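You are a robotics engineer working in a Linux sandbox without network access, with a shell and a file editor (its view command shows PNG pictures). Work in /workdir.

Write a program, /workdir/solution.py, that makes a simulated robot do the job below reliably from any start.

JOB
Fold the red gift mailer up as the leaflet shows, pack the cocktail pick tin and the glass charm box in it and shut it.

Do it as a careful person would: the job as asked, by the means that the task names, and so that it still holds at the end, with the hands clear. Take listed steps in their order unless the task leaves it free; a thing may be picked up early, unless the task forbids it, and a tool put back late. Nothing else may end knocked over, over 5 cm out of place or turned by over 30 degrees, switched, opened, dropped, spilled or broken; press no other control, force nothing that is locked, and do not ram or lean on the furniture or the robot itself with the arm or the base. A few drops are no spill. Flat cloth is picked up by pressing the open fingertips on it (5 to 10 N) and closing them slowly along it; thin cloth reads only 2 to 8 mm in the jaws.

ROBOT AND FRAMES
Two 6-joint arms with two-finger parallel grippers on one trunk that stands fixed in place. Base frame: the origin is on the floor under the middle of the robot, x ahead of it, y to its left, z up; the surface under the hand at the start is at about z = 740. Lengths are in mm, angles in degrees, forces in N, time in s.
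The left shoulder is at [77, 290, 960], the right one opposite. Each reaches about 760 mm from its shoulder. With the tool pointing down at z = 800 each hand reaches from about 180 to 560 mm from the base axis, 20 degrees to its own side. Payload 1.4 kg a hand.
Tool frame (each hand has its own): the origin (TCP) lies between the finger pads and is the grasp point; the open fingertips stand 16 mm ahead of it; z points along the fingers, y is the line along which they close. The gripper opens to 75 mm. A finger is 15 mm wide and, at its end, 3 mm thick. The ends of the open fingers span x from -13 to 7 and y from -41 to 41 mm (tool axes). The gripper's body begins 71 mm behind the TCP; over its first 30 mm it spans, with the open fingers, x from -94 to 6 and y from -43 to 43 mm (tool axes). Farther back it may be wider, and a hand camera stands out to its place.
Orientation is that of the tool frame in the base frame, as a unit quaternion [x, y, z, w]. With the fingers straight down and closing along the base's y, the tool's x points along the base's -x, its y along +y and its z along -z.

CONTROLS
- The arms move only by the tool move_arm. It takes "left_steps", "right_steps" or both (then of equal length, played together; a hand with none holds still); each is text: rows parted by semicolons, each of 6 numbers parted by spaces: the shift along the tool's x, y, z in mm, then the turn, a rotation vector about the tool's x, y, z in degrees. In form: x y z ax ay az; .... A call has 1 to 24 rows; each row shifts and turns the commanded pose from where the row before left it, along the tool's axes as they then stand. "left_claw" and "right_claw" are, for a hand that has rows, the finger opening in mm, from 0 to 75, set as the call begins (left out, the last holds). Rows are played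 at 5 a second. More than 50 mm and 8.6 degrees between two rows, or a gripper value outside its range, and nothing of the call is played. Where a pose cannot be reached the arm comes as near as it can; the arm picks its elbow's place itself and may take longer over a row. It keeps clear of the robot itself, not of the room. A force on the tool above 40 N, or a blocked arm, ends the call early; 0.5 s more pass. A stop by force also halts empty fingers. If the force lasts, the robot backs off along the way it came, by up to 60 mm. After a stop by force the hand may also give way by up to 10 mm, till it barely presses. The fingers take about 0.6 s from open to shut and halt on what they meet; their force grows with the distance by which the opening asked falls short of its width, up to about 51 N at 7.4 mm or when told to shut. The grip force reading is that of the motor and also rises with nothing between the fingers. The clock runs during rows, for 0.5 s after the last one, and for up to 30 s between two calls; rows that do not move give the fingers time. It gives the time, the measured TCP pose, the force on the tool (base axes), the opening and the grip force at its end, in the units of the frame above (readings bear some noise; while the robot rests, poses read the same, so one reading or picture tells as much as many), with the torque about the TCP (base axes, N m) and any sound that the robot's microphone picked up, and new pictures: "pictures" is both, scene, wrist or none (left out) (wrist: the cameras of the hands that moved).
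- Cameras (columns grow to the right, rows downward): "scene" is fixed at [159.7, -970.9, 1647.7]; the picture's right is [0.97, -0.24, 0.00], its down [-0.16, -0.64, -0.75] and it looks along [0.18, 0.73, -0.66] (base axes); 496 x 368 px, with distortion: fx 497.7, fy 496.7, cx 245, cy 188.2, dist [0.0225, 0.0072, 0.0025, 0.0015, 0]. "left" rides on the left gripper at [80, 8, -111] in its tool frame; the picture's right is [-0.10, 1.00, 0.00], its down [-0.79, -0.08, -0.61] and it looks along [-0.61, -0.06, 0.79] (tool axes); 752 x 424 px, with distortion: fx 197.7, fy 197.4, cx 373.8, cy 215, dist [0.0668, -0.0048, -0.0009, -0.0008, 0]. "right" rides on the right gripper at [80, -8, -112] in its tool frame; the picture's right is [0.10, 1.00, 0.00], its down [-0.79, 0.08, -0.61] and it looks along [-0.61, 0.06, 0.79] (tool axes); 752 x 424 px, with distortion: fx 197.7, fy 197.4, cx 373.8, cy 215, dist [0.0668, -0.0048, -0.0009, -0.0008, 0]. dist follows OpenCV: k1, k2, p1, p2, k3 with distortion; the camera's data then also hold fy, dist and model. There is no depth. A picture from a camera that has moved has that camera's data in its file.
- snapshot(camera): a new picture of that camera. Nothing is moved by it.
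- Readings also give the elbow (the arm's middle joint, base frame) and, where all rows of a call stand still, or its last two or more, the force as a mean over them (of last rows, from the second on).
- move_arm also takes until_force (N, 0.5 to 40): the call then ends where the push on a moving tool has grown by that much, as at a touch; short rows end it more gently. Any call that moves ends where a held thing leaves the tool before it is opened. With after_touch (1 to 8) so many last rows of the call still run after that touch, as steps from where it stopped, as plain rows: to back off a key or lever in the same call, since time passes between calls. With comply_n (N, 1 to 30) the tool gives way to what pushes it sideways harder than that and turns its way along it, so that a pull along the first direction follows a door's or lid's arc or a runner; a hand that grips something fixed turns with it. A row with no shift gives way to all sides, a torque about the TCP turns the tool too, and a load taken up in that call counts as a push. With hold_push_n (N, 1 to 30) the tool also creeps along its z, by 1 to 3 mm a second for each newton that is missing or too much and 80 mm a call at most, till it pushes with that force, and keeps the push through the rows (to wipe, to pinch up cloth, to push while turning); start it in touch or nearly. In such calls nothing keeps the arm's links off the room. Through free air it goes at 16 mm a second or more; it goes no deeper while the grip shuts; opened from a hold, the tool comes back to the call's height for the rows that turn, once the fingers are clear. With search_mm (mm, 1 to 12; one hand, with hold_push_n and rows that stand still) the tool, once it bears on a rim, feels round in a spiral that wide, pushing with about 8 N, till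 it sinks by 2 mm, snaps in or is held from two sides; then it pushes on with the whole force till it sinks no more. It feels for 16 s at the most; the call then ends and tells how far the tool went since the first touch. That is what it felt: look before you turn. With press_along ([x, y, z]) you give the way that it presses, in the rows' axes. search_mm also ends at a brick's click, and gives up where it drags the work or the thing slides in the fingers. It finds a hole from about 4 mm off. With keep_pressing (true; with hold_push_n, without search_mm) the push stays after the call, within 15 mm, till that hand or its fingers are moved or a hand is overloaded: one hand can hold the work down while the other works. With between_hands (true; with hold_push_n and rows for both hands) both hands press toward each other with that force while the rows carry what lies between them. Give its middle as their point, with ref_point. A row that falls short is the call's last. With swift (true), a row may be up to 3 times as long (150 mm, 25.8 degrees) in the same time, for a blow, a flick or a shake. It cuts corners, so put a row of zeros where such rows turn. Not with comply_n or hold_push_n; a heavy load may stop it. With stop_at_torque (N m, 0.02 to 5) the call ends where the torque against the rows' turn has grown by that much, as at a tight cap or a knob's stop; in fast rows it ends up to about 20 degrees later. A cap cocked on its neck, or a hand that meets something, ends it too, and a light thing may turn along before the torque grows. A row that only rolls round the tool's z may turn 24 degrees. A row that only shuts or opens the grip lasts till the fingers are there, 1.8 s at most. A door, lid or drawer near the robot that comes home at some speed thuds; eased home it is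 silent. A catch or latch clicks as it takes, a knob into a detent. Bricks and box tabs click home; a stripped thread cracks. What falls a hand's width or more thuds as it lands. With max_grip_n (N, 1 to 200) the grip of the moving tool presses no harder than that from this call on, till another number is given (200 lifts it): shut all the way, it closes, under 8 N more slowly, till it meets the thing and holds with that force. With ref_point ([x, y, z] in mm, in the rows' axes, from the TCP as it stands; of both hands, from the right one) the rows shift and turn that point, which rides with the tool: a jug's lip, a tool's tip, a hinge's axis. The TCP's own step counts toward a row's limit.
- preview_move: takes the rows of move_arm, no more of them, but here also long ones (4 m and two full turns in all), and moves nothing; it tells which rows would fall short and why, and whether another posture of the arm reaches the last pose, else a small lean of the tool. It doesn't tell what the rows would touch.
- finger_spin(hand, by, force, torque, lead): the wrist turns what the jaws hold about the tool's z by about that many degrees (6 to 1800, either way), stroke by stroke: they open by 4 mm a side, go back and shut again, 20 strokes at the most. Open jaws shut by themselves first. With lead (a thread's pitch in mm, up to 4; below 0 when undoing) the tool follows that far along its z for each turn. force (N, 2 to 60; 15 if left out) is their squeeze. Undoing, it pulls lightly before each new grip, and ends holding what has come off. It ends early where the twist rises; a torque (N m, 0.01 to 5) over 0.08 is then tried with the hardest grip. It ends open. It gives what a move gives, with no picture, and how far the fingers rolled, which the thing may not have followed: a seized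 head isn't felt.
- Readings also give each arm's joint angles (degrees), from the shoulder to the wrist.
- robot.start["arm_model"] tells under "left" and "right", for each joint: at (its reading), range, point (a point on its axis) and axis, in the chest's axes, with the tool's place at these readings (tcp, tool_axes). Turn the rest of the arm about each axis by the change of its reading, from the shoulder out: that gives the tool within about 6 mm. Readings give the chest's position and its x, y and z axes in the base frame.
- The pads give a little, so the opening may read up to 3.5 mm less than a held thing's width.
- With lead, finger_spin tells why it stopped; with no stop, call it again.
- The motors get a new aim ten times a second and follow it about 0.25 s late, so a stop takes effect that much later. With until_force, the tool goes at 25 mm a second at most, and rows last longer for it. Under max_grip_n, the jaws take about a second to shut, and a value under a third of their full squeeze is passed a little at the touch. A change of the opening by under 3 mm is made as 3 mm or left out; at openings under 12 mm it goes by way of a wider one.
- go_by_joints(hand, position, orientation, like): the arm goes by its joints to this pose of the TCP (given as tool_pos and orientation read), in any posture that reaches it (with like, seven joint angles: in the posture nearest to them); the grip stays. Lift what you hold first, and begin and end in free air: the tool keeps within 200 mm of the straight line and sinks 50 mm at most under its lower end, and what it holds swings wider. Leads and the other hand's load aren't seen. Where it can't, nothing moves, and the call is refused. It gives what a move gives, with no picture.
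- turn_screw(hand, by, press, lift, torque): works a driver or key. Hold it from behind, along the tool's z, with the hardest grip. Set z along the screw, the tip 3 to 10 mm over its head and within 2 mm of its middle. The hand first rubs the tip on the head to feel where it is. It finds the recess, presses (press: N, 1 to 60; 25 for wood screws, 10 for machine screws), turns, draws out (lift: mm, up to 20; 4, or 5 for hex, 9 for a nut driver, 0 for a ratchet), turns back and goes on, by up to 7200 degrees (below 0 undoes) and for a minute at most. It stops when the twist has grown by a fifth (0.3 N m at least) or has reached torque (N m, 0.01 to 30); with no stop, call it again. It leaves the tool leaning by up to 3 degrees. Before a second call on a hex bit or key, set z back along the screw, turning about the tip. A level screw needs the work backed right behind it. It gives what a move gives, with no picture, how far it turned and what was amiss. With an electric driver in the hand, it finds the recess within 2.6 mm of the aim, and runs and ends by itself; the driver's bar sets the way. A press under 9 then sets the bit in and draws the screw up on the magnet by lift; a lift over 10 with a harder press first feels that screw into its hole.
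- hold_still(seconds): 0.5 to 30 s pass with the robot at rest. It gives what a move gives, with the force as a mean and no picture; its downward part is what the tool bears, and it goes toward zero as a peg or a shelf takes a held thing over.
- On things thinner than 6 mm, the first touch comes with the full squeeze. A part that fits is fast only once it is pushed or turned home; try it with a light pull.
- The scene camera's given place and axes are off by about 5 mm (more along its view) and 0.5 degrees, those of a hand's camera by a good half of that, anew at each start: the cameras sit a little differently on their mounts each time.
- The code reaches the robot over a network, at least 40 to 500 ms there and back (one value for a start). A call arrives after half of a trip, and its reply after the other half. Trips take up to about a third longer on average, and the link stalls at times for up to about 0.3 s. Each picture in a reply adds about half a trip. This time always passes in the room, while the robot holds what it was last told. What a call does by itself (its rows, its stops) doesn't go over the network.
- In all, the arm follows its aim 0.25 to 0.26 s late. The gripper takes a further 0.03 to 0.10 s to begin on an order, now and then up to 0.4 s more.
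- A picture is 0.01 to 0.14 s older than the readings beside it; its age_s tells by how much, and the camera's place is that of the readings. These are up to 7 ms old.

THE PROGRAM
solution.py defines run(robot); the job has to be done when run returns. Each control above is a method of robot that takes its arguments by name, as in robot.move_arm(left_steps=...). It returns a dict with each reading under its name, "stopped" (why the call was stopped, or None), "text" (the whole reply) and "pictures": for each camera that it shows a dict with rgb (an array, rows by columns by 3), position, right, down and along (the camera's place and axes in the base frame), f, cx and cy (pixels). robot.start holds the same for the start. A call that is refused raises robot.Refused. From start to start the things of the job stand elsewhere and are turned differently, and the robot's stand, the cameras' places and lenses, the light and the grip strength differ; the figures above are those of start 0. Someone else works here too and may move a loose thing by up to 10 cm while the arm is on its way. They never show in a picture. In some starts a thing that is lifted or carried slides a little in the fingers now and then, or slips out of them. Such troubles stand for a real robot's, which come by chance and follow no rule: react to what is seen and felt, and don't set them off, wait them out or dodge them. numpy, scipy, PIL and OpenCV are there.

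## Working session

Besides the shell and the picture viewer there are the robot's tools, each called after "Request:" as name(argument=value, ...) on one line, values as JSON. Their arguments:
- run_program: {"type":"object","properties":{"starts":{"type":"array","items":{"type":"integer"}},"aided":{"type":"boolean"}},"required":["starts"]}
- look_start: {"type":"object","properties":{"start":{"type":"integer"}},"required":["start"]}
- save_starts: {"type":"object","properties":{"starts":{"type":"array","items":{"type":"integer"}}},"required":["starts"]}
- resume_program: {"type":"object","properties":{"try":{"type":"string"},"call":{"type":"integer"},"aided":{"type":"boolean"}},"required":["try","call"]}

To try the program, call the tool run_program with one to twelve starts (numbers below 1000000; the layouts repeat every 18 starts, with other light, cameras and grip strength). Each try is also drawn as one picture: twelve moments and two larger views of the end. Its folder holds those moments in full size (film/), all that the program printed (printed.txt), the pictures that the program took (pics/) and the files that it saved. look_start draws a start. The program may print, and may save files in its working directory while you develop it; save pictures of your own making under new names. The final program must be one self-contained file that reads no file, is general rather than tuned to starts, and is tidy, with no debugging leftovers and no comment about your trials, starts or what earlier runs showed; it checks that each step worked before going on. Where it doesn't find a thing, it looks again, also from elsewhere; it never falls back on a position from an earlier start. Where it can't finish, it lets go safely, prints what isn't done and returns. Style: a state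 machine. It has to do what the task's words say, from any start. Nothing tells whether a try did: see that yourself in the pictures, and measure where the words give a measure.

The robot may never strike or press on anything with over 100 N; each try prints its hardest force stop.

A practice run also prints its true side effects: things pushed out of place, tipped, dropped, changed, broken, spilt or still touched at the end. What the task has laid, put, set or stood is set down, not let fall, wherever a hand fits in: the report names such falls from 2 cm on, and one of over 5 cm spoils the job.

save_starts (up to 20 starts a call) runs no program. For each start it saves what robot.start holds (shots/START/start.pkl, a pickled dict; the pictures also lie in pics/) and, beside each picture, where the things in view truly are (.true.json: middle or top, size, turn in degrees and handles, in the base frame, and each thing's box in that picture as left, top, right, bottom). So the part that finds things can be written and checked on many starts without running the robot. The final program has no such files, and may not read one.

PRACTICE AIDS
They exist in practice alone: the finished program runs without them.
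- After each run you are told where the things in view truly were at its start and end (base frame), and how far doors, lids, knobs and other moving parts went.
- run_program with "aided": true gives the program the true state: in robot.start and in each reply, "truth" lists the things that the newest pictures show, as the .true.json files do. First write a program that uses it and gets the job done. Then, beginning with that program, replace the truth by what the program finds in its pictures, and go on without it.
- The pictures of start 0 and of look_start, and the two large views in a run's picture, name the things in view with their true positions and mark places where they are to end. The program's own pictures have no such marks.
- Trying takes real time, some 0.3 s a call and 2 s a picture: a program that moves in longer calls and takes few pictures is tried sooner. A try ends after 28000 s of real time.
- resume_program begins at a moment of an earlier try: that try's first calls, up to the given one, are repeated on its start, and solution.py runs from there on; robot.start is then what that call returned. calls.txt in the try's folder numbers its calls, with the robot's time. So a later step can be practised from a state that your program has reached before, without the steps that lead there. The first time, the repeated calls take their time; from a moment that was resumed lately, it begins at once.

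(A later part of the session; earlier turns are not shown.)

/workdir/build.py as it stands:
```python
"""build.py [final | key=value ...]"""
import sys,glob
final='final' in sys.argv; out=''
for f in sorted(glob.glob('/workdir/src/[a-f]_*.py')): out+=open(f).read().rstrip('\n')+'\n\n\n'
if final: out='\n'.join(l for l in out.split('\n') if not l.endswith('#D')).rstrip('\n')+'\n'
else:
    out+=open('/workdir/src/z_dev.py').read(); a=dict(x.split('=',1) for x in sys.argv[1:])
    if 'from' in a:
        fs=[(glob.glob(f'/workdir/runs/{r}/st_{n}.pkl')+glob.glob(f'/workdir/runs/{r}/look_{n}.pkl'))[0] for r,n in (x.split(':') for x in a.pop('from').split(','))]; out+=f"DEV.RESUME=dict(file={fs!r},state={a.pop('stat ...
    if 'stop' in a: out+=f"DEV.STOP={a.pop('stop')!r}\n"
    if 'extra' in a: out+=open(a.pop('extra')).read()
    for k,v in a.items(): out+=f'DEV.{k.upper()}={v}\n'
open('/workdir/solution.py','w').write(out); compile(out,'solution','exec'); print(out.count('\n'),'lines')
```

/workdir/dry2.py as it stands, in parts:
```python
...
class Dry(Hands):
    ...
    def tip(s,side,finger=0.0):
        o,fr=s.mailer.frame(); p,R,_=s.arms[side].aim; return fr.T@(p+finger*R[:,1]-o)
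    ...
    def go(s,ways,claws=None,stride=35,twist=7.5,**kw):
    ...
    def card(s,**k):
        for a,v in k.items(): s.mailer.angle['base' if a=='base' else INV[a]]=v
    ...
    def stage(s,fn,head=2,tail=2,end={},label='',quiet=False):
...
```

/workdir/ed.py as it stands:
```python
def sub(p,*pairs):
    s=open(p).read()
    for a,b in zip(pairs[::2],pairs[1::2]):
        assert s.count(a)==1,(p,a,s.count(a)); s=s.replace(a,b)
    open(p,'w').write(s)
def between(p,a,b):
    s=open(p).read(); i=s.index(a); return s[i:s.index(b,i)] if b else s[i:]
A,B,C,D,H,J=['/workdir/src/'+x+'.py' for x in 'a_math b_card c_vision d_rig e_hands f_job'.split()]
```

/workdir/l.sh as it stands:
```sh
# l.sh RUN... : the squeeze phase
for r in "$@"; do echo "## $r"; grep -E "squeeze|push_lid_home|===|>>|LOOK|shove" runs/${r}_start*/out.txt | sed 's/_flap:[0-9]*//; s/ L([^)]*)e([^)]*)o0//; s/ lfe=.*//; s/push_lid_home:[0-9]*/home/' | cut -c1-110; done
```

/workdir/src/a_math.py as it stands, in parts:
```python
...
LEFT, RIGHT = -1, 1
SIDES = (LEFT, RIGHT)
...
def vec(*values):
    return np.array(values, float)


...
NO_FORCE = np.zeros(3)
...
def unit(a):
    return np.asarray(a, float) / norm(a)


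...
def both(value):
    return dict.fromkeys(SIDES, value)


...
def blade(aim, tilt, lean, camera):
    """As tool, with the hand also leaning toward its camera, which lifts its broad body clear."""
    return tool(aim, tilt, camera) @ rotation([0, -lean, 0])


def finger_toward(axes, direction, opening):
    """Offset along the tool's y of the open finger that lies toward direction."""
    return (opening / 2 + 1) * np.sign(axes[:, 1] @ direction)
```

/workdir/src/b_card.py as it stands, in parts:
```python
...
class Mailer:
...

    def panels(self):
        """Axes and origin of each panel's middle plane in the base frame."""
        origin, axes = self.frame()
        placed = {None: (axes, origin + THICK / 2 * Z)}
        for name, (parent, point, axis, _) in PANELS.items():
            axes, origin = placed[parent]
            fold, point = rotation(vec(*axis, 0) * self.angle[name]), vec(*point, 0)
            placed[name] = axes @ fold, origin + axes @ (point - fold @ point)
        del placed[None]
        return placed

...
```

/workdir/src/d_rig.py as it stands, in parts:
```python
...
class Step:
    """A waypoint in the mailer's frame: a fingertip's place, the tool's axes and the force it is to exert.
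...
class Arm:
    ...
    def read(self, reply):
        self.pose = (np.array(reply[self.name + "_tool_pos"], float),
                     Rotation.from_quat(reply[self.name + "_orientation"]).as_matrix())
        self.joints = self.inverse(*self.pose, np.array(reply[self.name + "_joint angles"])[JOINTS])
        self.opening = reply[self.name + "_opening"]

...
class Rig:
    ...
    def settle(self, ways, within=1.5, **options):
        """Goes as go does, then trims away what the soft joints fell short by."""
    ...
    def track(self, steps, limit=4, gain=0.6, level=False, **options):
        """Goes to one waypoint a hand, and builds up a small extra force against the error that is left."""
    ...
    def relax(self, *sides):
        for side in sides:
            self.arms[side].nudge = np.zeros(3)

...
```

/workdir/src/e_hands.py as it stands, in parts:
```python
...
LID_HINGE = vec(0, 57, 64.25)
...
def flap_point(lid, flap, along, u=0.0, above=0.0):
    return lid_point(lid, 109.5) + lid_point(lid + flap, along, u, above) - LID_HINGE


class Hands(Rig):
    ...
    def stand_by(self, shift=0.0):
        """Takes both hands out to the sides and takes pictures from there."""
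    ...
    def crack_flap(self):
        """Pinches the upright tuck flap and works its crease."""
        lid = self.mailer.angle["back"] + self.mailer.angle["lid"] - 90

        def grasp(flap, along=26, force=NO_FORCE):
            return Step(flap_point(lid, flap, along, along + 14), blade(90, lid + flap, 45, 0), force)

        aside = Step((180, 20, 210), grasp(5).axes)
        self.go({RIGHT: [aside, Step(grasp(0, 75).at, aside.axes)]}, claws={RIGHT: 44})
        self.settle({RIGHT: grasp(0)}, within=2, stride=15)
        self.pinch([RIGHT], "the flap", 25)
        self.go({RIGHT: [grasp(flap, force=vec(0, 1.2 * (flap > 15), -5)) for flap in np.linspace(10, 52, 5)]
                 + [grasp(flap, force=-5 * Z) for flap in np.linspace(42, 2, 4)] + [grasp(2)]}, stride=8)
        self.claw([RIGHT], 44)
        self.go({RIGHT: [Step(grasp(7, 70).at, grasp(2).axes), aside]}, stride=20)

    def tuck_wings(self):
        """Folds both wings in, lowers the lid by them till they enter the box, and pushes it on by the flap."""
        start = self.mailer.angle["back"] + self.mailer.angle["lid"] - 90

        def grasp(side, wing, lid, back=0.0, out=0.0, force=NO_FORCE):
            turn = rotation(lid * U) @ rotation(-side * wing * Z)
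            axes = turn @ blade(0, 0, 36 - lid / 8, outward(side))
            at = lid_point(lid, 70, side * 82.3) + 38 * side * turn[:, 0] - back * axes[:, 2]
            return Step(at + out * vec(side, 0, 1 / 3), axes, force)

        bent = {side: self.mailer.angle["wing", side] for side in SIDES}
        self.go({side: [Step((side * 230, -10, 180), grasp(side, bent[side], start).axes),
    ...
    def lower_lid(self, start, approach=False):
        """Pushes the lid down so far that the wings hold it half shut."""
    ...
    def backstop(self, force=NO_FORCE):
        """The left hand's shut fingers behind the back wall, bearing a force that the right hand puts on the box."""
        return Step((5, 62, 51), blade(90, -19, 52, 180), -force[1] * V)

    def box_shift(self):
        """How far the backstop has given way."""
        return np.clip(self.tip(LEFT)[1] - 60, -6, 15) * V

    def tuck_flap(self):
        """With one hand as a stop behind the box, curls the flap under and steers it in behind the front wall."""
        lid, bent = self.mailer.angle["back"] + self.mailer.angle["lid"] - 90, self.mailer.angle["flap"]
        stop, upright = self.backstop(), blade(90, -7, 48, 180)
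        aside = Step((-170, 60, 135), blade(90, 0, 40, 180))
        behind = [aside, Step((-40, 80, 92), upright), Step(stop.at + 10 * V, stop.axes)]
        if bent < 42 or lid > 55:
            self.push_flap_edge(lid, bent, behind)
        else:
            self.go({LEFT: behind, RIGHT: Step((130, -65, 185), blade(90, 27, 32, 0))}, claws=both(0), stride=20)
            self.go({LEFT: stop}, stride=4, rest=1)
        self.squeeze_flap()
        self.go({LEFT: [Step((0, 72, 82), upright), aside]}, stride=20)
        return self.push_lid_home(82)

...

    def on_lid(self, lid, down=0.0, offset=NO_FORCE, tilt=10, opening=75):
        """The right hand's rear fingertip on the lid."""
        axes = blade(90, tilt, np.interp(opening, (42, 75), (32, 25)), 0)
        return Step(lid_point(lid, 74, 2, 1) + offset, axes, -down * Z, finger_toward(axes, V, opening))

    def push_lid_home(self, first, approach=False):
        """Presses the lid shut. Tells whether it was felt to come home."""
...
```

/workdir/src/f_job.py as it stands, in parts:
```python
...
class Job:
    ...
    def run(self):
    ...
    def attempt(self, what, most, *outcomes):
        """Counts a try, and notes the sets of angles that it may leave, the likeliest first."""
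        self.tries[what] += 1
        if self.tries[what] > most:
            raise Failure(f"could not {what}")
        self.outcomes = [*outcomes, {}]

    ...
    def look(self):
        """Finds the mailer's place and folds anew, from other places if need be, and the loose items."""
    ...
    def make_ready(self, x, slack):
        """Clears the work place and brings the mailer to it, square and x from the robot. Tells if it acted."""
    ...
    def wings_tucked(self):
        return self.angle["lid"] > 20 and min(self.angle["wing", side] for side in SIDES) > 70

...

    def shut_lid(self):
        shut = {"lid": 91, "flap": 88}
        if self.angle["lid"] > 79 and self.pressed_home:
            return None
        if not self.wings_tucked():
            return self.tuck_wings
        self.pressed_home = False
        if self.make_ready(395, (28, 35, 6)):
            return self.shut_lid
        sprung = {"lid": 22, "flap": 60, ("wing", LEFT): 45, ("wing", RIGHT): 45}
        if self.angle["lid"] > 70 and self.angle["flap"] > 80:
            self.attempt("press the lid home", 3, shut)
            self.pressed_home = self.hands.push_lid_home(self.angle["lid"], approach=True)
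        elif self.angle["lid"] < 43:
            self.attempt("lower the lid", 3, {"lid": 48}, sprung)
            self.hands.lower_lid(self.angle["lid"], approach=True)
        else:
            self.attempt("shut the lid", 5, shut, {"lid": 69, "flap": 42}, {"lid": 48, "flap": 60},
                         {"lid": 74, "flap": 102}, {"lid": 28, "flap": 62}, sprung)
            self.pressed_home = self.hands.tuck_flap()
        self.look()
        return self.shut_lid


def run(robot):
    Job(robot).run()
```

```bash
cd /workdir && cat > e9.py <<'EOF'
from ed import *
old=between(H,"    def tuck_flap(self):","    def on_lid(")
new='''    def backstop_way(self):
        """The left hand's way from the side to just behind the back wall."""
        return [Step((-170, 60, 135), blade(90, 0, 40, 180)), Step((-40, 80, 92), blade(90, -7, 48, 180)),
                Step((5, 72, 56), self.backstop().axes)]

    def curl_flap(self):
        """Pushes the flap's edge toward the lid's hinge, which bends the flap and raises a lid that lies too low."""
        lid, bent = self.mailer.lid_slope(), self.mailer.angle["flap"]

        def at_edge(flap, ahead=0.0, force=NO_FORCE, now=None, tilt=None):
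            now = now or np.interp(flap, (bent, max(80, bent + 25)), (lid, 50))
            shape = tilt or flap
            axes = blade(90, np.interp(shape, (35, 96), (-2, 14)), np.interp(shape, (35, 96), (42, 36)), 0)
            return Step(flap_point(now, flap, 54, -8) + (0, ahead - 8, -16), axes, force)

        first = at_edge(bent, -14)
        self.go({LEFT: self.backstop_way(), RIGHT: [Step(first.at + (130, 0, 30), first.axes), first]},
                claws=both(0), stride=20)
        self.go({LEFT: self.backstop(), RIGHT: at_edge(bent)}, stride=4, rest=1)
        for flap, strength in ((32, 3), (46, 5), (60, 5), (76, 4), (94, 3.5)):
            if flap > min(bent + 5, 80):
                force = strength * unit(LID_HINGE - flap_point(lid, flap, 54))
                self.track({LEFT: self.backstop(force), RIGHT: at_edge(flap, max(0, flap - 35) / 10, force)}, 3,
                           stride=5)
        self.relax(*SIDES)
        self.go({LEFT: self.backstop(), RIGHT: [at_edge(80, now=50), at_edge(60, now=49, tilt=70),
                                                at_edge(45, -15, now=48, tilt=70)]}, stride=10)
        self.go({LEFT: self.backstop_way()[::-1], RIGHT: Step((150, -85, 140), self.axes(RIGHT))}, stride=20)

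    def tuck_flap(self):
        """Takes flap and lid between the fingers, squeezes the flap under and lowers it in behind the front wall."""
        start, bent = min(self.mailer.lid_slope(), 56), self.mailer.angle["flap"]

        def front_finger(at, tilt=27, opening=62, force=NO_FORCE):
            axes = blade(90, tilt, 32, 0)
            return Step(at, axes, force, finger_toward(axes, -V, opening))

        def squeeze(lid, flap, tilt, opening, strength, down=0.0):
            at = flap_point(lid, flap, np.interp(lid, (56, 69), (44, 40)), 0, 1.5)
            force = strength * unit(LID_HINGE - at) - down * Z
            step = front_finger(at + self.box_shift(), tilt, opening, force)
            self.track({LEFT: self.backstop(0.7 * force), RIGHT: step}, 5, claws={RIGHT: opening},
                       stride=5, twist=4, rest=1)
            return step.at[1] - self.tip(RIGHT, step.finger)[1]

        over = flap_point(start, bent, 44, 0, 10)
        self.go({LEFT: self.backstop_way(), RIGHT: [front_finger(over + offset) for offset in ((130, 0, 45), 25 * Z)]},
                claws={LEFT: 0, RIGHT: 62}, stride=20)
        self.settle({LEFT: self.backstop(), RIGHT: front_finger(over)}, within=2, stride=6, rest=1)
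        for flap, opening in ((62, 62), (80, 62), (97, 62), (110, 55), (119, 48)):
            for _ in range(3 if flap > bent + 6 else 0):
                if squeeze(start + flap / 40 - 1, flap, 27, opening, min(4.2, (flap - bent) / 10)) < 4:
                    break
        for lid, tilt, strength, down in ((53, 29, 4.2, 0.5), (58, 32, 4, 1.5), (63, 35, 3.6, 2.5), (69, 36, 3, 3.3)):
            if lid > start + 3:
                squeeze(lid, 119, tilt, 43, strength, down)
        for lid, tilt, opening in ((72, 25, 46), (75, 14, 52), (78, 9, 62), (81, 10, 75)):
            step = self.on_lid(lid, 4.5, self.box_shift(), tilt, opening)
            self.track({LEFT: self.backstop(V), RIGHT: Step(step.at, step.axes, step.force + 1.5 * V, step.finger)},
                       claws={RIGHT: opening}, stride=5, twist=4, rest=1)
        self.relax(*SIDES)
        self.go({LEFT: self.backstop_way()[::-1]}, stride=20)
        return self.push_lid_home(82)

'''
sub(H,old,new,
'''        lid = self.mailer.angle["back"] + self.mailer.angle["lid"] - 90

        def grasp(flap''','''        lid = self.mailer.lid_slope()

        def grasp(flap''','''        start = self.mailer.angle["back"] + self.mailer.angle["lid"] - 90
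''','''        start = self.mailer.lid_slope()
''')
sub(B,'''    def panels(self):
''','''    def lid_slope(self):
        """The lid's angle from the upright."""
        return self.angle["back"] + self.angle["lid"] - 90

    def panels(self):
''')
old=between(J,"    def shut_lid(self):","def run(robot)")
new='''    def shut_lid(self):
        lid, flap = self.angle["lid"], self.angle["flap"]
        if lid > 79 and self.pressed_home:
            return None
        if not self.wings_tucked():
            return self.tuck_wings
        self.pressed_home = False
        flap_inside, just_curled = lid > 61 and lid + flap > 160, self.tries["curl the flap"] > self.tries["shut the lid"]
        if not flap_inside and self.make_ready(395, (28, 35, 6)):
            return self.shut_lid
        shut, sprung = {"lid": 91, "flap": 88}, {"lid": 22, "flap": 60, ("wing", LEFT): 45, ("wing", RIGHT): 45}
        if flap_inside:
            self.attempt("press the lid home", 4, shut)
            self.pressed_home = self.hands.push_lid_home(lid, approach=True)
        elif lid < 40:
            self.attempt("lower the lid", 3, {"lid": 48}, sprung)
            self.hands.lower_lid(lid, approach=True)
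        elif flap < 38 or lid > (61 if just_curled else 55):
            self.attempt("curl the flap", 7, {"lid": 47, "flap": 50}, {"lid": 30, "flap": 55}, sprung)
            self.hands.curl_flap()
        else:
            self.attempt("shut the lid", 5, shut, {"lid": 69, "flap": 42}, {"lid": 48, "flap": 60},
                         {"lid": 74, "flap": 102}, {"lid": 28, "flap": 62}, sprung)
            self.pressed_home = self.hands.tuck_flap()
        self.look()
        return self.shut_lid


'''
sub(J,old,new)
EOF
python3 e9.py; cat > t36.py <<'EOF'
exec(open('dry2.py').read())
for pl in ((395,0,-90),(423,35,-96),(367,-35,-84),(367,35,-96)):
    d=Dry(); m=d.mailer; m.place=vec(*pl); d.card(fw=90,bw=89,lfe=90,lbe=90,rfe=90,rbe=90,low=90,row=90,lwt=90,rwt=90,liw=90,riw=90,l=50,tf=19,llw=88,rlw=88); d.stand_by()
    print('=======',pl)
    d.stage(d.curl_flap,1,1,dict(l=46,tf=49),quiet=True)
    d.stage(d.tuck_flap,2,1,dict(l=90,tf=90),quiet=True)
    d.card(l=69,tf=42); d.stage(d.curl_flap,1,1,dict(l=54,tf=60),label='retry outside',quiet=True)
    d.stage(d.tuck_flap,2,1,dict(l=90,tf=90),label='retry',quiet=True)
    d.card(l=64,tf=103); d.stage(lambda:d.push_lid_home(64,True),0,1,dict(l=90,tf=90),label='press')
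EOF
python3 t36.py | cut -c1-120 | grep -v "lift:" | head -50; python3 build.py from=088_start33:401,088_start44:447,088_start44:498
```

```text
======= (395, 0, -90)
## curl_flap:633
  8/9 curl_flap:644 lF:bw=-3@0/11 lF:l=-3@0/11
## tuck_flap:663
  1/20 tuck_flap:665 lF:bw=-3@2/5 lF:l=-3@2/5
  6/20 squeeze:658<tuck_flap:668 apart=19@2/2
## retry outside
  6/7 curl_flap:644 lF:bw=-3@0/11 lF:l=-3@0/11
## retry
  1/18 tuck_flap:665 lF:bw=-3@2/5 lF:l=-3@2/5
  4/18 squeeze:658<tuck_flap:668 apart=20@2/2
  5/18 squeeze:658<tuck_flap:668 apart=18@1/1
  6/18 squeeze:658<tuck_flap:672 apart=19@0/2
## press
======= (423, 35, -96)
## curl_flap:633
  8/9 curl_flap:644 lF:bw=-3@0/11 lF:l=-3@0/11
## tuck_flap:663
  1/20 tuck_flap:665 lF:bw=-3@2/5 lF:l=-3@2/5
## retry outside
  6/7 curl_flap:644 lF:bw=-3@0/11 lF:l=-3@0/11
## retry
  1/18 tuck_flap:665 lF:bw=-3@2/5 lF:l=-3@2/5
  5/18 squeeze:658<tuck_flap:668 apart=19@1/1
## press
======= (367, -35, -84)
## curl_flap:633
  8/9 curl_flap:644 lF:bw=-3@0/11 lF:l=-3@0/11
## tuck_flap:663
  1/20 tuck_flap:665 lF:bw=-3@2/5 lF:l=-3@2/5
  6/20 squeeze:658<tuck_flap:668 apart=18@2/2
  7/20 squeeze:658<tuck_flap:672 apart=19@0/3
## retry outside
  6/7 curl_flap:644 lF:bw=-3@0/11 lF:l=-3@0/11
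## retry
  1/18 tuck_flap:665 lF:bw=-3@2/5 lF:l=-3@2/5
  4/18 squeeze:658<tuck_flap:668 apart=17@2/2
  5/18 squeeze:658<tuck_flap:668 apart=16@1/1
  6/18 squeeze:658<tuck_flap:672 apart=18@0/2
## press
======= (367, 35, -96)
## curl_flap:633
  8/9 curl_flap:644 lF:bw=-3@0/11 lF:l=-3@0/11
## tuck_flap:663
  1/20 tuck_flap:665 lF:bw=-3@2/5 lF:l=-3@2/5
## retry outside
  6/7 curl_flap:644 lF:bw=-3@0/11 lF:l=-3@0/11
## retry
  1/18 tuck_flap:665 lF:bw=-3@2/5 lF:l=-3@2/5
  5/18 squeeze:658<tuck_flap:668 apart=20@1/1
2022 lines
```

```bash
cd /workdir && grep -c "curl_flap" solution.py && tail -1 solution.py | cut -c1-250; sed -i 's/squeeze|push_lid_home/squeeze|tuck_flap|push_lid_home/' l.sh
```

```text
2
DEV.RESUME=dict(file=['/workdir/runs/088_start33/st_401.pkl', '/workdir/runs/088_start44/st_447.pkl', '/workdir/runs/088_start44/st_498.pkl'],state=None)
```

Request:
resume_program(try="088_start44", call=498, aided=true)

```text
start 44: the program ran to its end; ended at 1321 s after 37 calls; force stops 0; side effects: none; picture: runs/096_start44/film.png
truly, at the start (base frame, mm): red gift mailer middle [391.0, 191.0, 741.0], turned -121.0 degrees; cocktail pick tin middle [486.0, 500.0, 749.0], turned -88.0 degrees; red gift mailer inside top [394.0, 189.0, 743.0], turned -121.0 degrees; glass charm box middle [456.0, -222.0, 750.0], turned 85.0 degrees; red gift mailer front wall middle [315.0, 237.0, 741.0], turned to 0.0 degrees (shut 90.0, open 0.0); red gift mailer left front ear middle [375.0, 335.0, 741.0], turned to -0.0 degrees (shut 90.0, open 0.0); red gift mailer right front ear middle [257.0, 137.0, 741.0], turned to -0.0 degrees (shut 90.0, open 0.0); red gift mailer left outer wall middle [455.0, 299.0, 741.0], turned to -0.0 degrees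 (shut 90.0, open 0.0); red gift mailer right outer wall middle [326.0, 84.0, 741.0], turned to -0.0 degrees (shut 90.0, open 0.0); red gift mailer left wall top middle [473.0, 329.0, 741.0], turned to 0.0 degrees (shut 90.0, open 0.0); red gift mailer back wall middle [466.0, 146.0, 741.0], turned to -0.0 degrees (shut 90.0, open 0.0); red gift mailer right wall top middle [308.0, 54.0, 741.0], turned to 0.0 degrees (shut 90.0, open 0.0); red gift mailer left inner wall middle [490.0, 358.0, 741.0], turned to 0.0 degrees (shut 90.0, open 0.0); red gift mailer left back ear middle [524.0, 245.0, 741.0], turned to 0.0 degrees (shut 90.0, open 0.0); red gift mailer right inner wall middle [291.0, 25.0, 741.0], turned to 0.0 degrees (shut 90.0, open 0.0); red gift mailer right back ear middle [406.0, 48.0, 741.0], turned to 0.0 degrees (shut 90.0, open 0.0)
truly, at the end (base frame, mm): red gift mailer left wall top middle [397.0, 98.0, 805.0], turned to 81.5 degrees (shut 90.0, open 0.0); red gift mailer right wall top middle [384.0, -82.0, 805.0], turned to 82.3 degrees (shut 90.0, open 0.0); red gift mailer left outer wall middle [397.0, 101.0, 773.0], turned to 89.6 degrees (shut 90.0, open 0.0); red gift mailer left inner wall middle [396.0, 94.0, 775.0], turned to 97.7 degrees (shut 90.0, open 0.0); red gift mailer left lid wing middle [397.0, 90.0, 779.0], turned to 89.0 degrees (shut 90.0, open 0.0); red gift mailer right outer wall middle [384.0, -85.0, 773.0], turned to 89.6 degrees (shut 90.0, open 0.0); red gift mailer right inner wall middle [384.0, -78.0, 774.0], turned to 97.0 degrees (shut 90.0, open 0.0); red gift mailer lid middle [391.0, 8.0, 802.0], turned to 91.5 degrees (shut 90.0, open 0.0); red gift mailer front wall middle [334.0, 12.0, 773.0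], turned to 89.4 degrees (shut 90.0, open 0.0); red gift mailer tuck flap middle [337.0, 12.0, 772.0], turned to 88.1 degrees (shut 90.0, open 0.0); mailer leaflet middle [799.0, 170.0, 873.0], turned -95.0 degrees
truly, parts that move: red gift mailer front wall turns from 90 (shut) to 0 (open) degrees: 0 at the start, 0 to 90.4 on the way, 89.4 at the end; red gift mailer left front ear turns from 90 (shut) to 0 (open) degrees: -0 at the start, -0 to -0 on the way, -0 at the end; red gift mailer right front ear turns from 90 (shut) to 0 (open) degrees: -0 at the start, -0 to -0 on the way, -0 at the end; red gift mailer left outer wall turns from 90 (shut) to 0 (open) degrees: -0 at the start, -0 to 90.4 on the way, 89.6 at the end; red gift mailer right outer wall turns from 90 (shut) to 0 (open) degrees: -0 at the start, -0 to 90.4 on the way, 89.6 at the end; red gift mailer left wall top turns from 90 (shut) to 0 (open) degrees: 0 at the start, 0 to 81.5 on the way, 81.5 at the end; red gift mailer back wall turns from 90 (shut) to 0 (open) degrees: -0 at the start, -0 to -0 on the way, -0 at the end; red gift mailer right wall top turns from 90 (shut) to 0 (open) degrees: 0 at the start, 0 to 82.3 on the way, 82.3 at the end
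The mailer is folded, packed and shut.
```

```bash
cd /workdir && ls runs | tail -1; sh l.sh 096 | grep -v shove | head -70
```

```text
096_start44
## 096
=== 498 shut_lid t=1234 real=0 [334.2  -1.5 -98.6] fw=90 bw=91 l=70 tf=40
  LOOK True est fw=91 bw=91 l=70 tf=38 err [ 4.1 -1.1 -0.5]  
=== 505 shut_lid t=1249 real=23 [392.1   2.9 -92.5] fw=90 bw=91 l=69 tf=40
  LOOK True est fw=91 bw=92 l=49 tf=56 err [ 5.  -1.  -0.5]  
=== 514 shut_lid t=1273 real=59 [398.    7.  -93.5] fw=90 bw=91 l=49 tf=54
515 tuck R(0 -43 175)e(0 0 4)o62 M(-1 -5 y0)
516 tuck R(0 -43 149)e(0 0 2)o62 M(-1 -5 y0)
517 tuck R(1 -44 145)e(1 0 -2)o62 M(-1 -5 y0)
518 squeeze:1548 R(0 -37 135)e(0 1 2)o62 tf=63 M(-1 -2 y-1)
519 squeeze:1548 R(1 -31 121)e(1 2 1)o62 tf=82 M(-1 -2 y-1)
520 squeeze:1548 R(1 -20 111)e(1 4 1)o62 tf=104 M(-1 -2 y-1)
521 squeeze:1548 R(1 -14 106)e(1 4 2)o55 tf=116 M(-1 -1 y-1)
522 squeeze:1548 R(0 -13 102)e(0 1 2)o48 l=53 tf=122 M(-2 -1 y-1)
523 squeeze:1548 R(0 -19 89)e(0 0 -2)o43 l=59 M(-2 0 y-1)
524 squeeze:1548 R(0 -21 83)e(0 -1 -2)o43 l=64 M(-2 0 y-1)
525 squeeze:1548 R(0 -22 74)e(0 -1 -3)o43 l=72 M(-2 0 y-1)
526 tuck R(3 -32 75)e(1 0 -3)o47 l=74 tf=102 M(1 -2 y0)
527 tuck R(7 -35 76)e(5 1 -2)o52 M(1 -3 y0)
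528 tuck R(7 -42 74)e(5 4 -1)o62 l=78 M(1 -4 y0)
529 tuck R(4 -51 71)e(2 2 1)o75 M(0 -8 y-1)
530 tuck M(0 -8 y-1)
531 home R(4 -53 57)e(2 2 -4)o75 l=91 tf=88 M(0 -8 y-1)
532 home R(6 -51 56)e(1 3 0)o75 M(0 -8 y-1)
533 home R(5 -50 57)e(0 0 0)o75 M(0 -8 y-1)
534 lift:819<home R(6 -43 130)e(1 8 3)o75 M(0 -8 y-1)
  LOOK True [395.9   6.9 -94.7] fw=90 bw=92 l=86 tf=88
=== 535 shut_lid t=1320 real=133 [395.9   6.9 -94.7] fw=89 bw=91 l=92 tf=88
```

```bash
cd /workdir && ls && wc -l src/*.py && cat build.py && awk 'length>120{print FILENAME": "FNR": "length}' src/*.py
```

```text
avg.npy
build.py
cam.py
col0.py
col1.py
col2.py
colS.pkl
colx.npy
crop.py
dry.py
dry2.py
e1.py
e10.py
e11.py
e12.py
e13.py
e14.py
e15.py
e16.py
e17.py
e18.py
e19.py
e2.py
e20.py
e21.py
e22.py
e23.py
e24.py
e25.py
e26.py
e27.py
e28.py
e29.py
e3.py
e30.py
e31.py
e32.py
e33.py
e34.py
e35.py
e36.py
e37.py
e38.py
e39.py
e4.py
e40.py
e41.py
e42.py
e5.py
e6.py
e7.py
e8.py
e9.py
ed.py
fit0.py
fit1.py
fits.pkl
geo0.py
h.py
jumps.py
kin.py
l.sh
lastpics.py
lay.pkl
leaf.pkl
lg.py
lib0.py
lib1.py
model.py
mont.py
o.sh
oo.sh
out.txt
pics
plan.py
r.sh
runs
s.sh
shots
solution.py
src
st.py
st_077.py
st_last.py
start0
t1.py
t10.py
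t11.py
t12.py
t13.py
t14.py
t15.py
t16.py
t17.py
t18.py
t19.py
t2.py
t20.py
t21.py
t22.py
t23.py
t24.py
t25.py
t26.py
t27.py
t3.py
t30.py
t31.py
t32.py
t33.py
t34.py
t35.py
t36.py
t37.py
t38.py
t39.py
t4.py
t40.py
t41.py
t42.py
t43.py
t44.py
t45.py
t46.py
t5.py
t6.py
t7.py
t8.py
t9.py
v
x1.py
x2.py
    93 src/a_math.py
   134 src/b_card.py
   263 src/c_vision.py
   398 src/d_rig.py
   705 src/e_hands.py
   334 src/f_job.py
    88 src/z_dev.py
  2015 total
"""build.py [final | key=value ...]"""
import sys,glob
final='final' in sys.argv; out=''
for f in sorted(glob.glob('/workdir/src/[a-f]_*.py')): out+=open(f).read().rstrip('\n')+'\n\n\n'
if final: out='\n'.join(l for l in out.split('\n') if not l.endswith('#D')).rstrip('\n')+'\n'
else:
    out+=open('/workdir/src/z_dev.py').read(); a=dict(x.split('=',1) for x in sys.argv[1:])
    if 'from' in a:
        fs=[(glob.glob(f'/workdir/runs/{r}/st_{n}.pkl')+glob.glob(f'/workdir/runs/{r}/look_{n}.pkl'))[0] for r,n in (x.split(':') for x in a.pop('from').split(','))]; out+=f"DEV.RESUME=dict(file={fs!r},state={a.pop('state',None)!r})\n"
    if 'stop' in a: out+=f"DEV.STOP={a.pop('stop')!r}\n"
    if 'extra' in a: out+=open(a.pop('extra')).read()
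    for k,v in a.items(): out+=f'DEV.{k.upper()}={v}\n'
open('/workdir/solution.py','w').write(out); compile(out,'solution','exec'); print(out.count('\n'),'lines')
src/f_job.py: 312: 122
src/z_dev.py: 5: 180
src/z_dev.py: 6: 202
src/z_dev.py: 17: 128
src/z_dev.py: 25: 135
src/z_dev.py: 27: 154
src/z_dev.py: 30: 134
src/z_dev.py: 35: 176
src/z_dev.py: 36: 171
src/z_dev.py: 41: 127
src/z_dev.py: 43: 179
src/z_dev.py: 48: 162
src/z_dev.py: 55: 309
src/z_dev.py: 61: 205
src/z_dev.py: 70: 151
src/z_dev.py: 73: 193
src/z_dev.py: 77: 146
src/z_dev.py: 79: 305
```

```bash
cd /workdir && cat src/f_job.py
```

```text
# ------------------------------------------------------- the state machine

OTHER_VIEWS = (45, -40, 70)


def side_wall(side, outer, rim, inner):
    return {("outer", side): outer, ("rim", side): rim, ("inner", side): inner}


class Job:
    """Each state tests whether its step is done. If so it returns the next state; if not it acts and looks."""

    def __init__(self, robot):
        self.mailer = Mailer()
        self.angle = self.mailer.angle
        self.hands = Hands(robot, self.mailer)
        self.items = [Item("cocktail pick tin", "green", (115, 42, 18)), Item("glass charm box", "blue", (85, 52, 20))]
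        self.packed, self.locked, self.pressed_home = [], [], False
        self.tries = collections.Counter()
        self.outcomes = [{}]

    def run(self):
        state = self.find_blank
        state = DEV.begin(self, state)  #D
        try:
            while state:
                DEV.enter(self, state)  #D
                try:
                    state = state()
                except Trouble as trouble:
                    print(f"{state.__name__}: {trouble}")
                    self.recover()
        except Failure as failure:
            print(f"Not done: {failure} (state {state.__name__}; the steps after it are not done either).")
            self.clear_hands()
        else:
            print("The mailer is folded, packed and shut.")

    def attempt(self, what, most, *outcomes):
        """Counts a try, and notes the sets of angles that it may leave, the likeliest first."""
        self.tries[what] += 1
        if self.tries[what] > most:
            raise Failure(f"could not {what}")
        self.outcomes = [*outcomes, {}]

    def clear_hands(self):
        for _ in range(3):
            try:
                return self.hands.withdraw()
            except Trouble as trouble:
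                print(f"withdrawing: {trouble}")

    def recover(self):
        outcomes = self.outcomes[:-1]
        while True:
            self.attempt("get on after repeated troubles", 12)
            self.outcomes += outcomes
            self.clear_hands()
            try:
                return self.look()
            except Trouble as trouble:
                print(f"looking: {trouble}")

    # ---- seeing

    def look(self):
        """Finds the mailer's place and folds anew, from other places if need be, and the loose items."""
        self.angle["base"] = 0.0
        for shift in (0, *OTHER_VIEWS):
            self.hands.stand_by(shift)
            views = list(self.hands.views().values())
            DEV.before(self)  #D
            seen = find_mailer(self.mailer, views, self.outcomes) > 0.6
            seen = DEV.after(self, seen)  #D
            if seen:
                break
        else:
            raise Failure("the mailer is not to be seen")
        self.outcomes = [{}]
        for item in self.loose_items():
            item.seen = find_item(item, views, 600)

    def glance(self, creases=()):
        """Corrects the belief by the pictures of the last move, with the hands still at work."""
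        DEV.before(self)  #D
        refine(self.mailer, list(self.hands.views((3, 1.5)).values()), creases, (10, 6, 4, 3), 5)
        DEV.after(self, True)  #D

    def locate(self, item):
        """Makes sure that an item is in view, looking from other places if it is not."""
        for shift in OTHER_VIEWS:
            if not item.seen:
                self.hands.stand_by(shift)
                item.seen = find_item(item, list(self.hands.views().values()), 600)
        if not item.seen:
            raise Failure(f"the {item.name} is not to be seen")

    # ---- making room

    def loose_items(self):
        return [item for item in self.items if item not in self.packed]

    def move_aside(self, item):
        self.attempt(f"move the {item.name} aside", 6)
        self.hands.park(item)
        self.look()

    def make_ready(self, x, slack):
        """Clears the work place and brings the mailer to it, square and x from the robot. Tells if it acted."""
        for item in self.loose_items():
            if item.seen and abs(item.top()[:, 1]).min() < 270:
                self.move_aside(item)
                return True
        goal = vec(x, 0, -90)
        if (abs(self.mailer.place - goal) < slack).all():
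            return False
        self.attempt("bring the mailer to its place", 14)
        if self.wings_tucked():
            self.hands.shove(goal)
        elif max(self.angle["outer", side] for side in SIDES) > 10:
            self.hands.tow(goal)
        else:
            self.hands.drag(goal)
        self.look()
        return True

    # ---- the states, in the leaflet's order

    def find_blank(self):
        """Finds the blank in the scene picture and takes it as the mark for all three cameras."""
        self.attempt("find the blank", 4)
        if self.tries["find the blank"] > 1:
            self.hands.stand_by(OTHER_VIEWS[self.tries["find the blank"] - 2])
        views = self.hands.views()
        search(self.mailer, list(views.values()), "red", 300, range(-180, 180, 8), 6, 300)
        scene = views["scene"]
        scene.doubt = np.repeat((6, 0.5), 3)
        if refine(self.mailer, [scene], reaches=(10, 6, 4, 3), place_doubt=50)[0] < 0.7:
            return self.find_blank
        self.hands.scene = scene.axes, scene.eye
        self.hands.sight_both()
        self.hands.stand_by()
        if self.hands.blank_unmoved():
            self.hands.sight_both()
        self.hands.calibrate()
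        self.look()
        for item in self.items:
            self.locate(item)
        return self.calibrate

    def calibrate(self):
        if self.make_ready(278, (10, 20, 5)):
            return self.calibrate
        self.attempt("calibrate the arms", 3)
        earlier, place = list(self.hands.sightings), self.mailer.place
        for side in SIDES:
            self.hands.tour(side)
        self.look()
        if (abs(self.mailer.place - place) > (4, 4, 1.2)).any():
            self.hands.sightings = earlier
            return self.calibrate
        self.mailer.place = place
        self.hands.sight_both()
        self.hands.calibrate()
        self.look()
        return self.lift_back_wall

    def lift_back_wall(self):
        if self.angle["back"] > 15:
            return self.crease_back_wall
        if not self.make_ready(278, (14, 25, 6)):
            self.attempt("lift the back wall", 6, {"back": 30})
            self.hands.flick_up_lid()
            self.look()
        return self.lift_back_wall

    def crease_back_wall(self):
        tries = self.tries["stand the back wall up"]
        if self.angle["back"] > (86, 86, 83, 75)[tries]:
            return self.lift_front_wall
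        if not self.make_ready(350, (14, 25, 6)):
            self.attempt("stand the back wall up", 3, {"back": 85}, {"back": 60})
            self.hands.crease_back_wall(147 + 3 * tries)
            self.look()
        return self.crease_back_wall

    def lift_front_wall(self):
        if self.angle["front"] > 28:
            return self.crease_front_wall
        if not self.make_ready(392, (16, 25, 6)):
            self.attempt("lift the front wall", 4, {"front": 45, "back": 68}, {"back": 68})
            self.hands.rock_back()
            self.angle.update(base=25, back=70)
            self.glance(["base", "back"])
            self.hands.raise_front_wall()
            self.look()
        return self.lift_front_wall

    def crease_front_wall(self):
        if self.angle["front"] > 75:
            return self.fold_ears
        if not self.make_ready(395, (25, 35, 9)):
            self.attempt("stand the front wall up", 3, {"front": 85})
            self.hands.crease_front_wall()
            self.look()
        return self.crease_front_wall

    def fold_ears(self):
        flat = [(ear, side) for ear in ("back ear", "front ear") for side in (RIGHT, LEFT)
                if self.angle[ear, side] < 60]
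        if not flat:
            return self.lift_outer_walls
        if not self.make_ready(395, (25, 35, 9)):
            ear, side = flat[0]
            self.attempt(f"fold the {NAME[side]} {ear} in", 3, {flat[0]: 88})
            if ear == "back ear":
                self.hands.fold_back_ear(side)
            else:
                self.hands.fold_front_ear(side)
            self.look()
        return self.fold_ears

    def lift_outer_walls(self):
        flat = [side for side in (RIGHT, LEFT) if self.angle["outer", side] < 13]
        if not flat:
            return self.lock_side_walls
        if not self.make_ready(400, (28, 40, 10)):
            side = flat[0]
            self.attempt(f"lift the {NAME[side]} outer wall", 4, {("outer", side): 22})
            self.hands.reach_under_side(side)
            self.hands.crease_outer_wall(side)
            self.look()
        return self.lift_outer_walls

    def lock_side_walls(self):
        loose = [side for side in (RIGHT, LEFT) if side not in self.locked]
        if not loose:
            return self.pack
        side = loose[0]
        presses = f"lock the {NAME[side]} inner wall"
        if self.angle["outer", side] > 78 and self.hands.clicks + self.tries[presses] >= 2:
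            self.locked.append(side)
            self.hands.clicks = 0
            return self.lock_side_walls
        if self.angle["outer", side] < 13:
            return self.lift_outer_walls
        if self.make_ready(400, (28, 40, 10)):
            return self.lock_side_walls
        outcomes = ({**side_wall(side, 90, 80, 99), "back": 87, "front": 90},
                    side_wall(side, 50, 38, 66), side_wall(side, 45, 5, 5))
        if self.angle["outer", side] <= 78:
            self.attempt(f"roll the {NAME[side]} inner wall in", 4, *outcomes)
            self.hands.clicks = self.tries[presses] = 0
            self.hands.hold_by_front_wall(-side, self.hands.pinch_front_wall(-side))
            self.hands.push_back_wall(side, (108, 86, 104) if self.locked else (56, 70, 82, 93, 78))
            self.hands.take_pictures()
            self.angle.update(back=86, front=90)
            self.glance(["back"])
            if self.angle["rim", side] + self.angle["inner", side] > 50:
                self.hands.roll_curled_wall(side)
            else:
                self.hands.roll_inner_wall(side)
            self.hands.seat_inner_wall(side)
            self.hands.release_front_wall(-side)
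        else:
            self.attempt(presses, 2, *outcomes)
            self.hands.press_rim(side)
        self.look()
        return self.lock_side_walls

    def pack(self):
        if not self.loose_items():
            return self.tuck_wings
        item, floor = self.loose_items()[0], THICK + sum(other.size[2] for other in self.packed)
        if share_in_box(item, floor, self.mailer, self.hands.views().values()) > 0.55:
            self.packed.append(item)
            return self.pack
        self.locate(item)
        if self.hands.grasp_of(item)[1] and self.tries[f"move the {item.name} aside"] < 4:
            self.move_aside(item)
        elif not self.make_ready(400, (28, 40, 10)):
            self.attempt(f"pack the {item.name}", 5)
            self.hands.stow(item, 12 - 4 * len(self.packed), floor)
            self.look()
        return self.pack

    def wings_tucked(self):
        return self.angle["lid"] > 20 and min(self.angle["wing", side] for side in SIDES) > 70

    def tuck_wings(self):
        if self.wings_tucked():
            return self.shut_lid
        if self.make_ready(400, (22, 30, 6)):
            return self.tuck_wings
        if self.angle["flap"] < 7:
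            self.attempt("bend the tuck flap", 3, {"flap": 14})
            self.hands.crack_flap()
        else:
            self.attempt("tuck the wings in", 4, {"lid": 49, "flap": 20, ("wing", LEFT): 88, ("wing", RIGHT): 88},
                         {"lid": 10, ("wing", LEFT): 43, ("wing", RIGHT): 43})
            self.hands.tuck_wings()
        self.look()
        return self.tuck_wings

    def shut_lid(self):
        lid, flap = self.angle["lid"], self.angle["flap"]
        if lid > 79 and self.pressed_home:
            return None
        if not self.wings_tucked():
            return self.tuck_wings
        self.pressed_home = False
        flap_inside, just_curled = lid > 61 and lid + flap > 160, self.tries["curl the flap"] > self.tries["shut the lid"]
        if not flap_inside and self.make_ready(395, (28, 35, 6)):
            return self.shut_lid
        shut, sprung = {"lid": 91, "flap": 88}, {"lid": 22, "flap": 60, ("wing", LEFT): 45, ("wing", RIGHT): 45}
        if flap_inside:
            self.attempt("press the lid home", 4, shut)
            self.pressed_home = self.hands.push_lid_home(lid, approach=True)
        elif lid < 40:
            self.attempt("lower the lid", 3, {"lid": 48}, sprung)
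            self.hands.lower_lid(lid, approach=True)
        elif flap < 38 or lid > (61 if just_curled else 55):
            self.attempt("curl the flap", 7, {"lid": 47, "flap": 50}, {"lid": 30, "flap": 55}, sprung)
            self.hands.curl_flap()
        else:
            self.attempt("shut the lid", 5, shut, {"lid": 69, "flap": 42}, {"lid": 48, "flap": 60},
                         {"lid": 74, "flap": 102}, {"lid": 28, "flap": 62}, sprung)
            self.pressed_home = self.hands.tuck_flap()
        self.look()
        return self.shut_lid


def run(robot):
    Job(robot).run()
```

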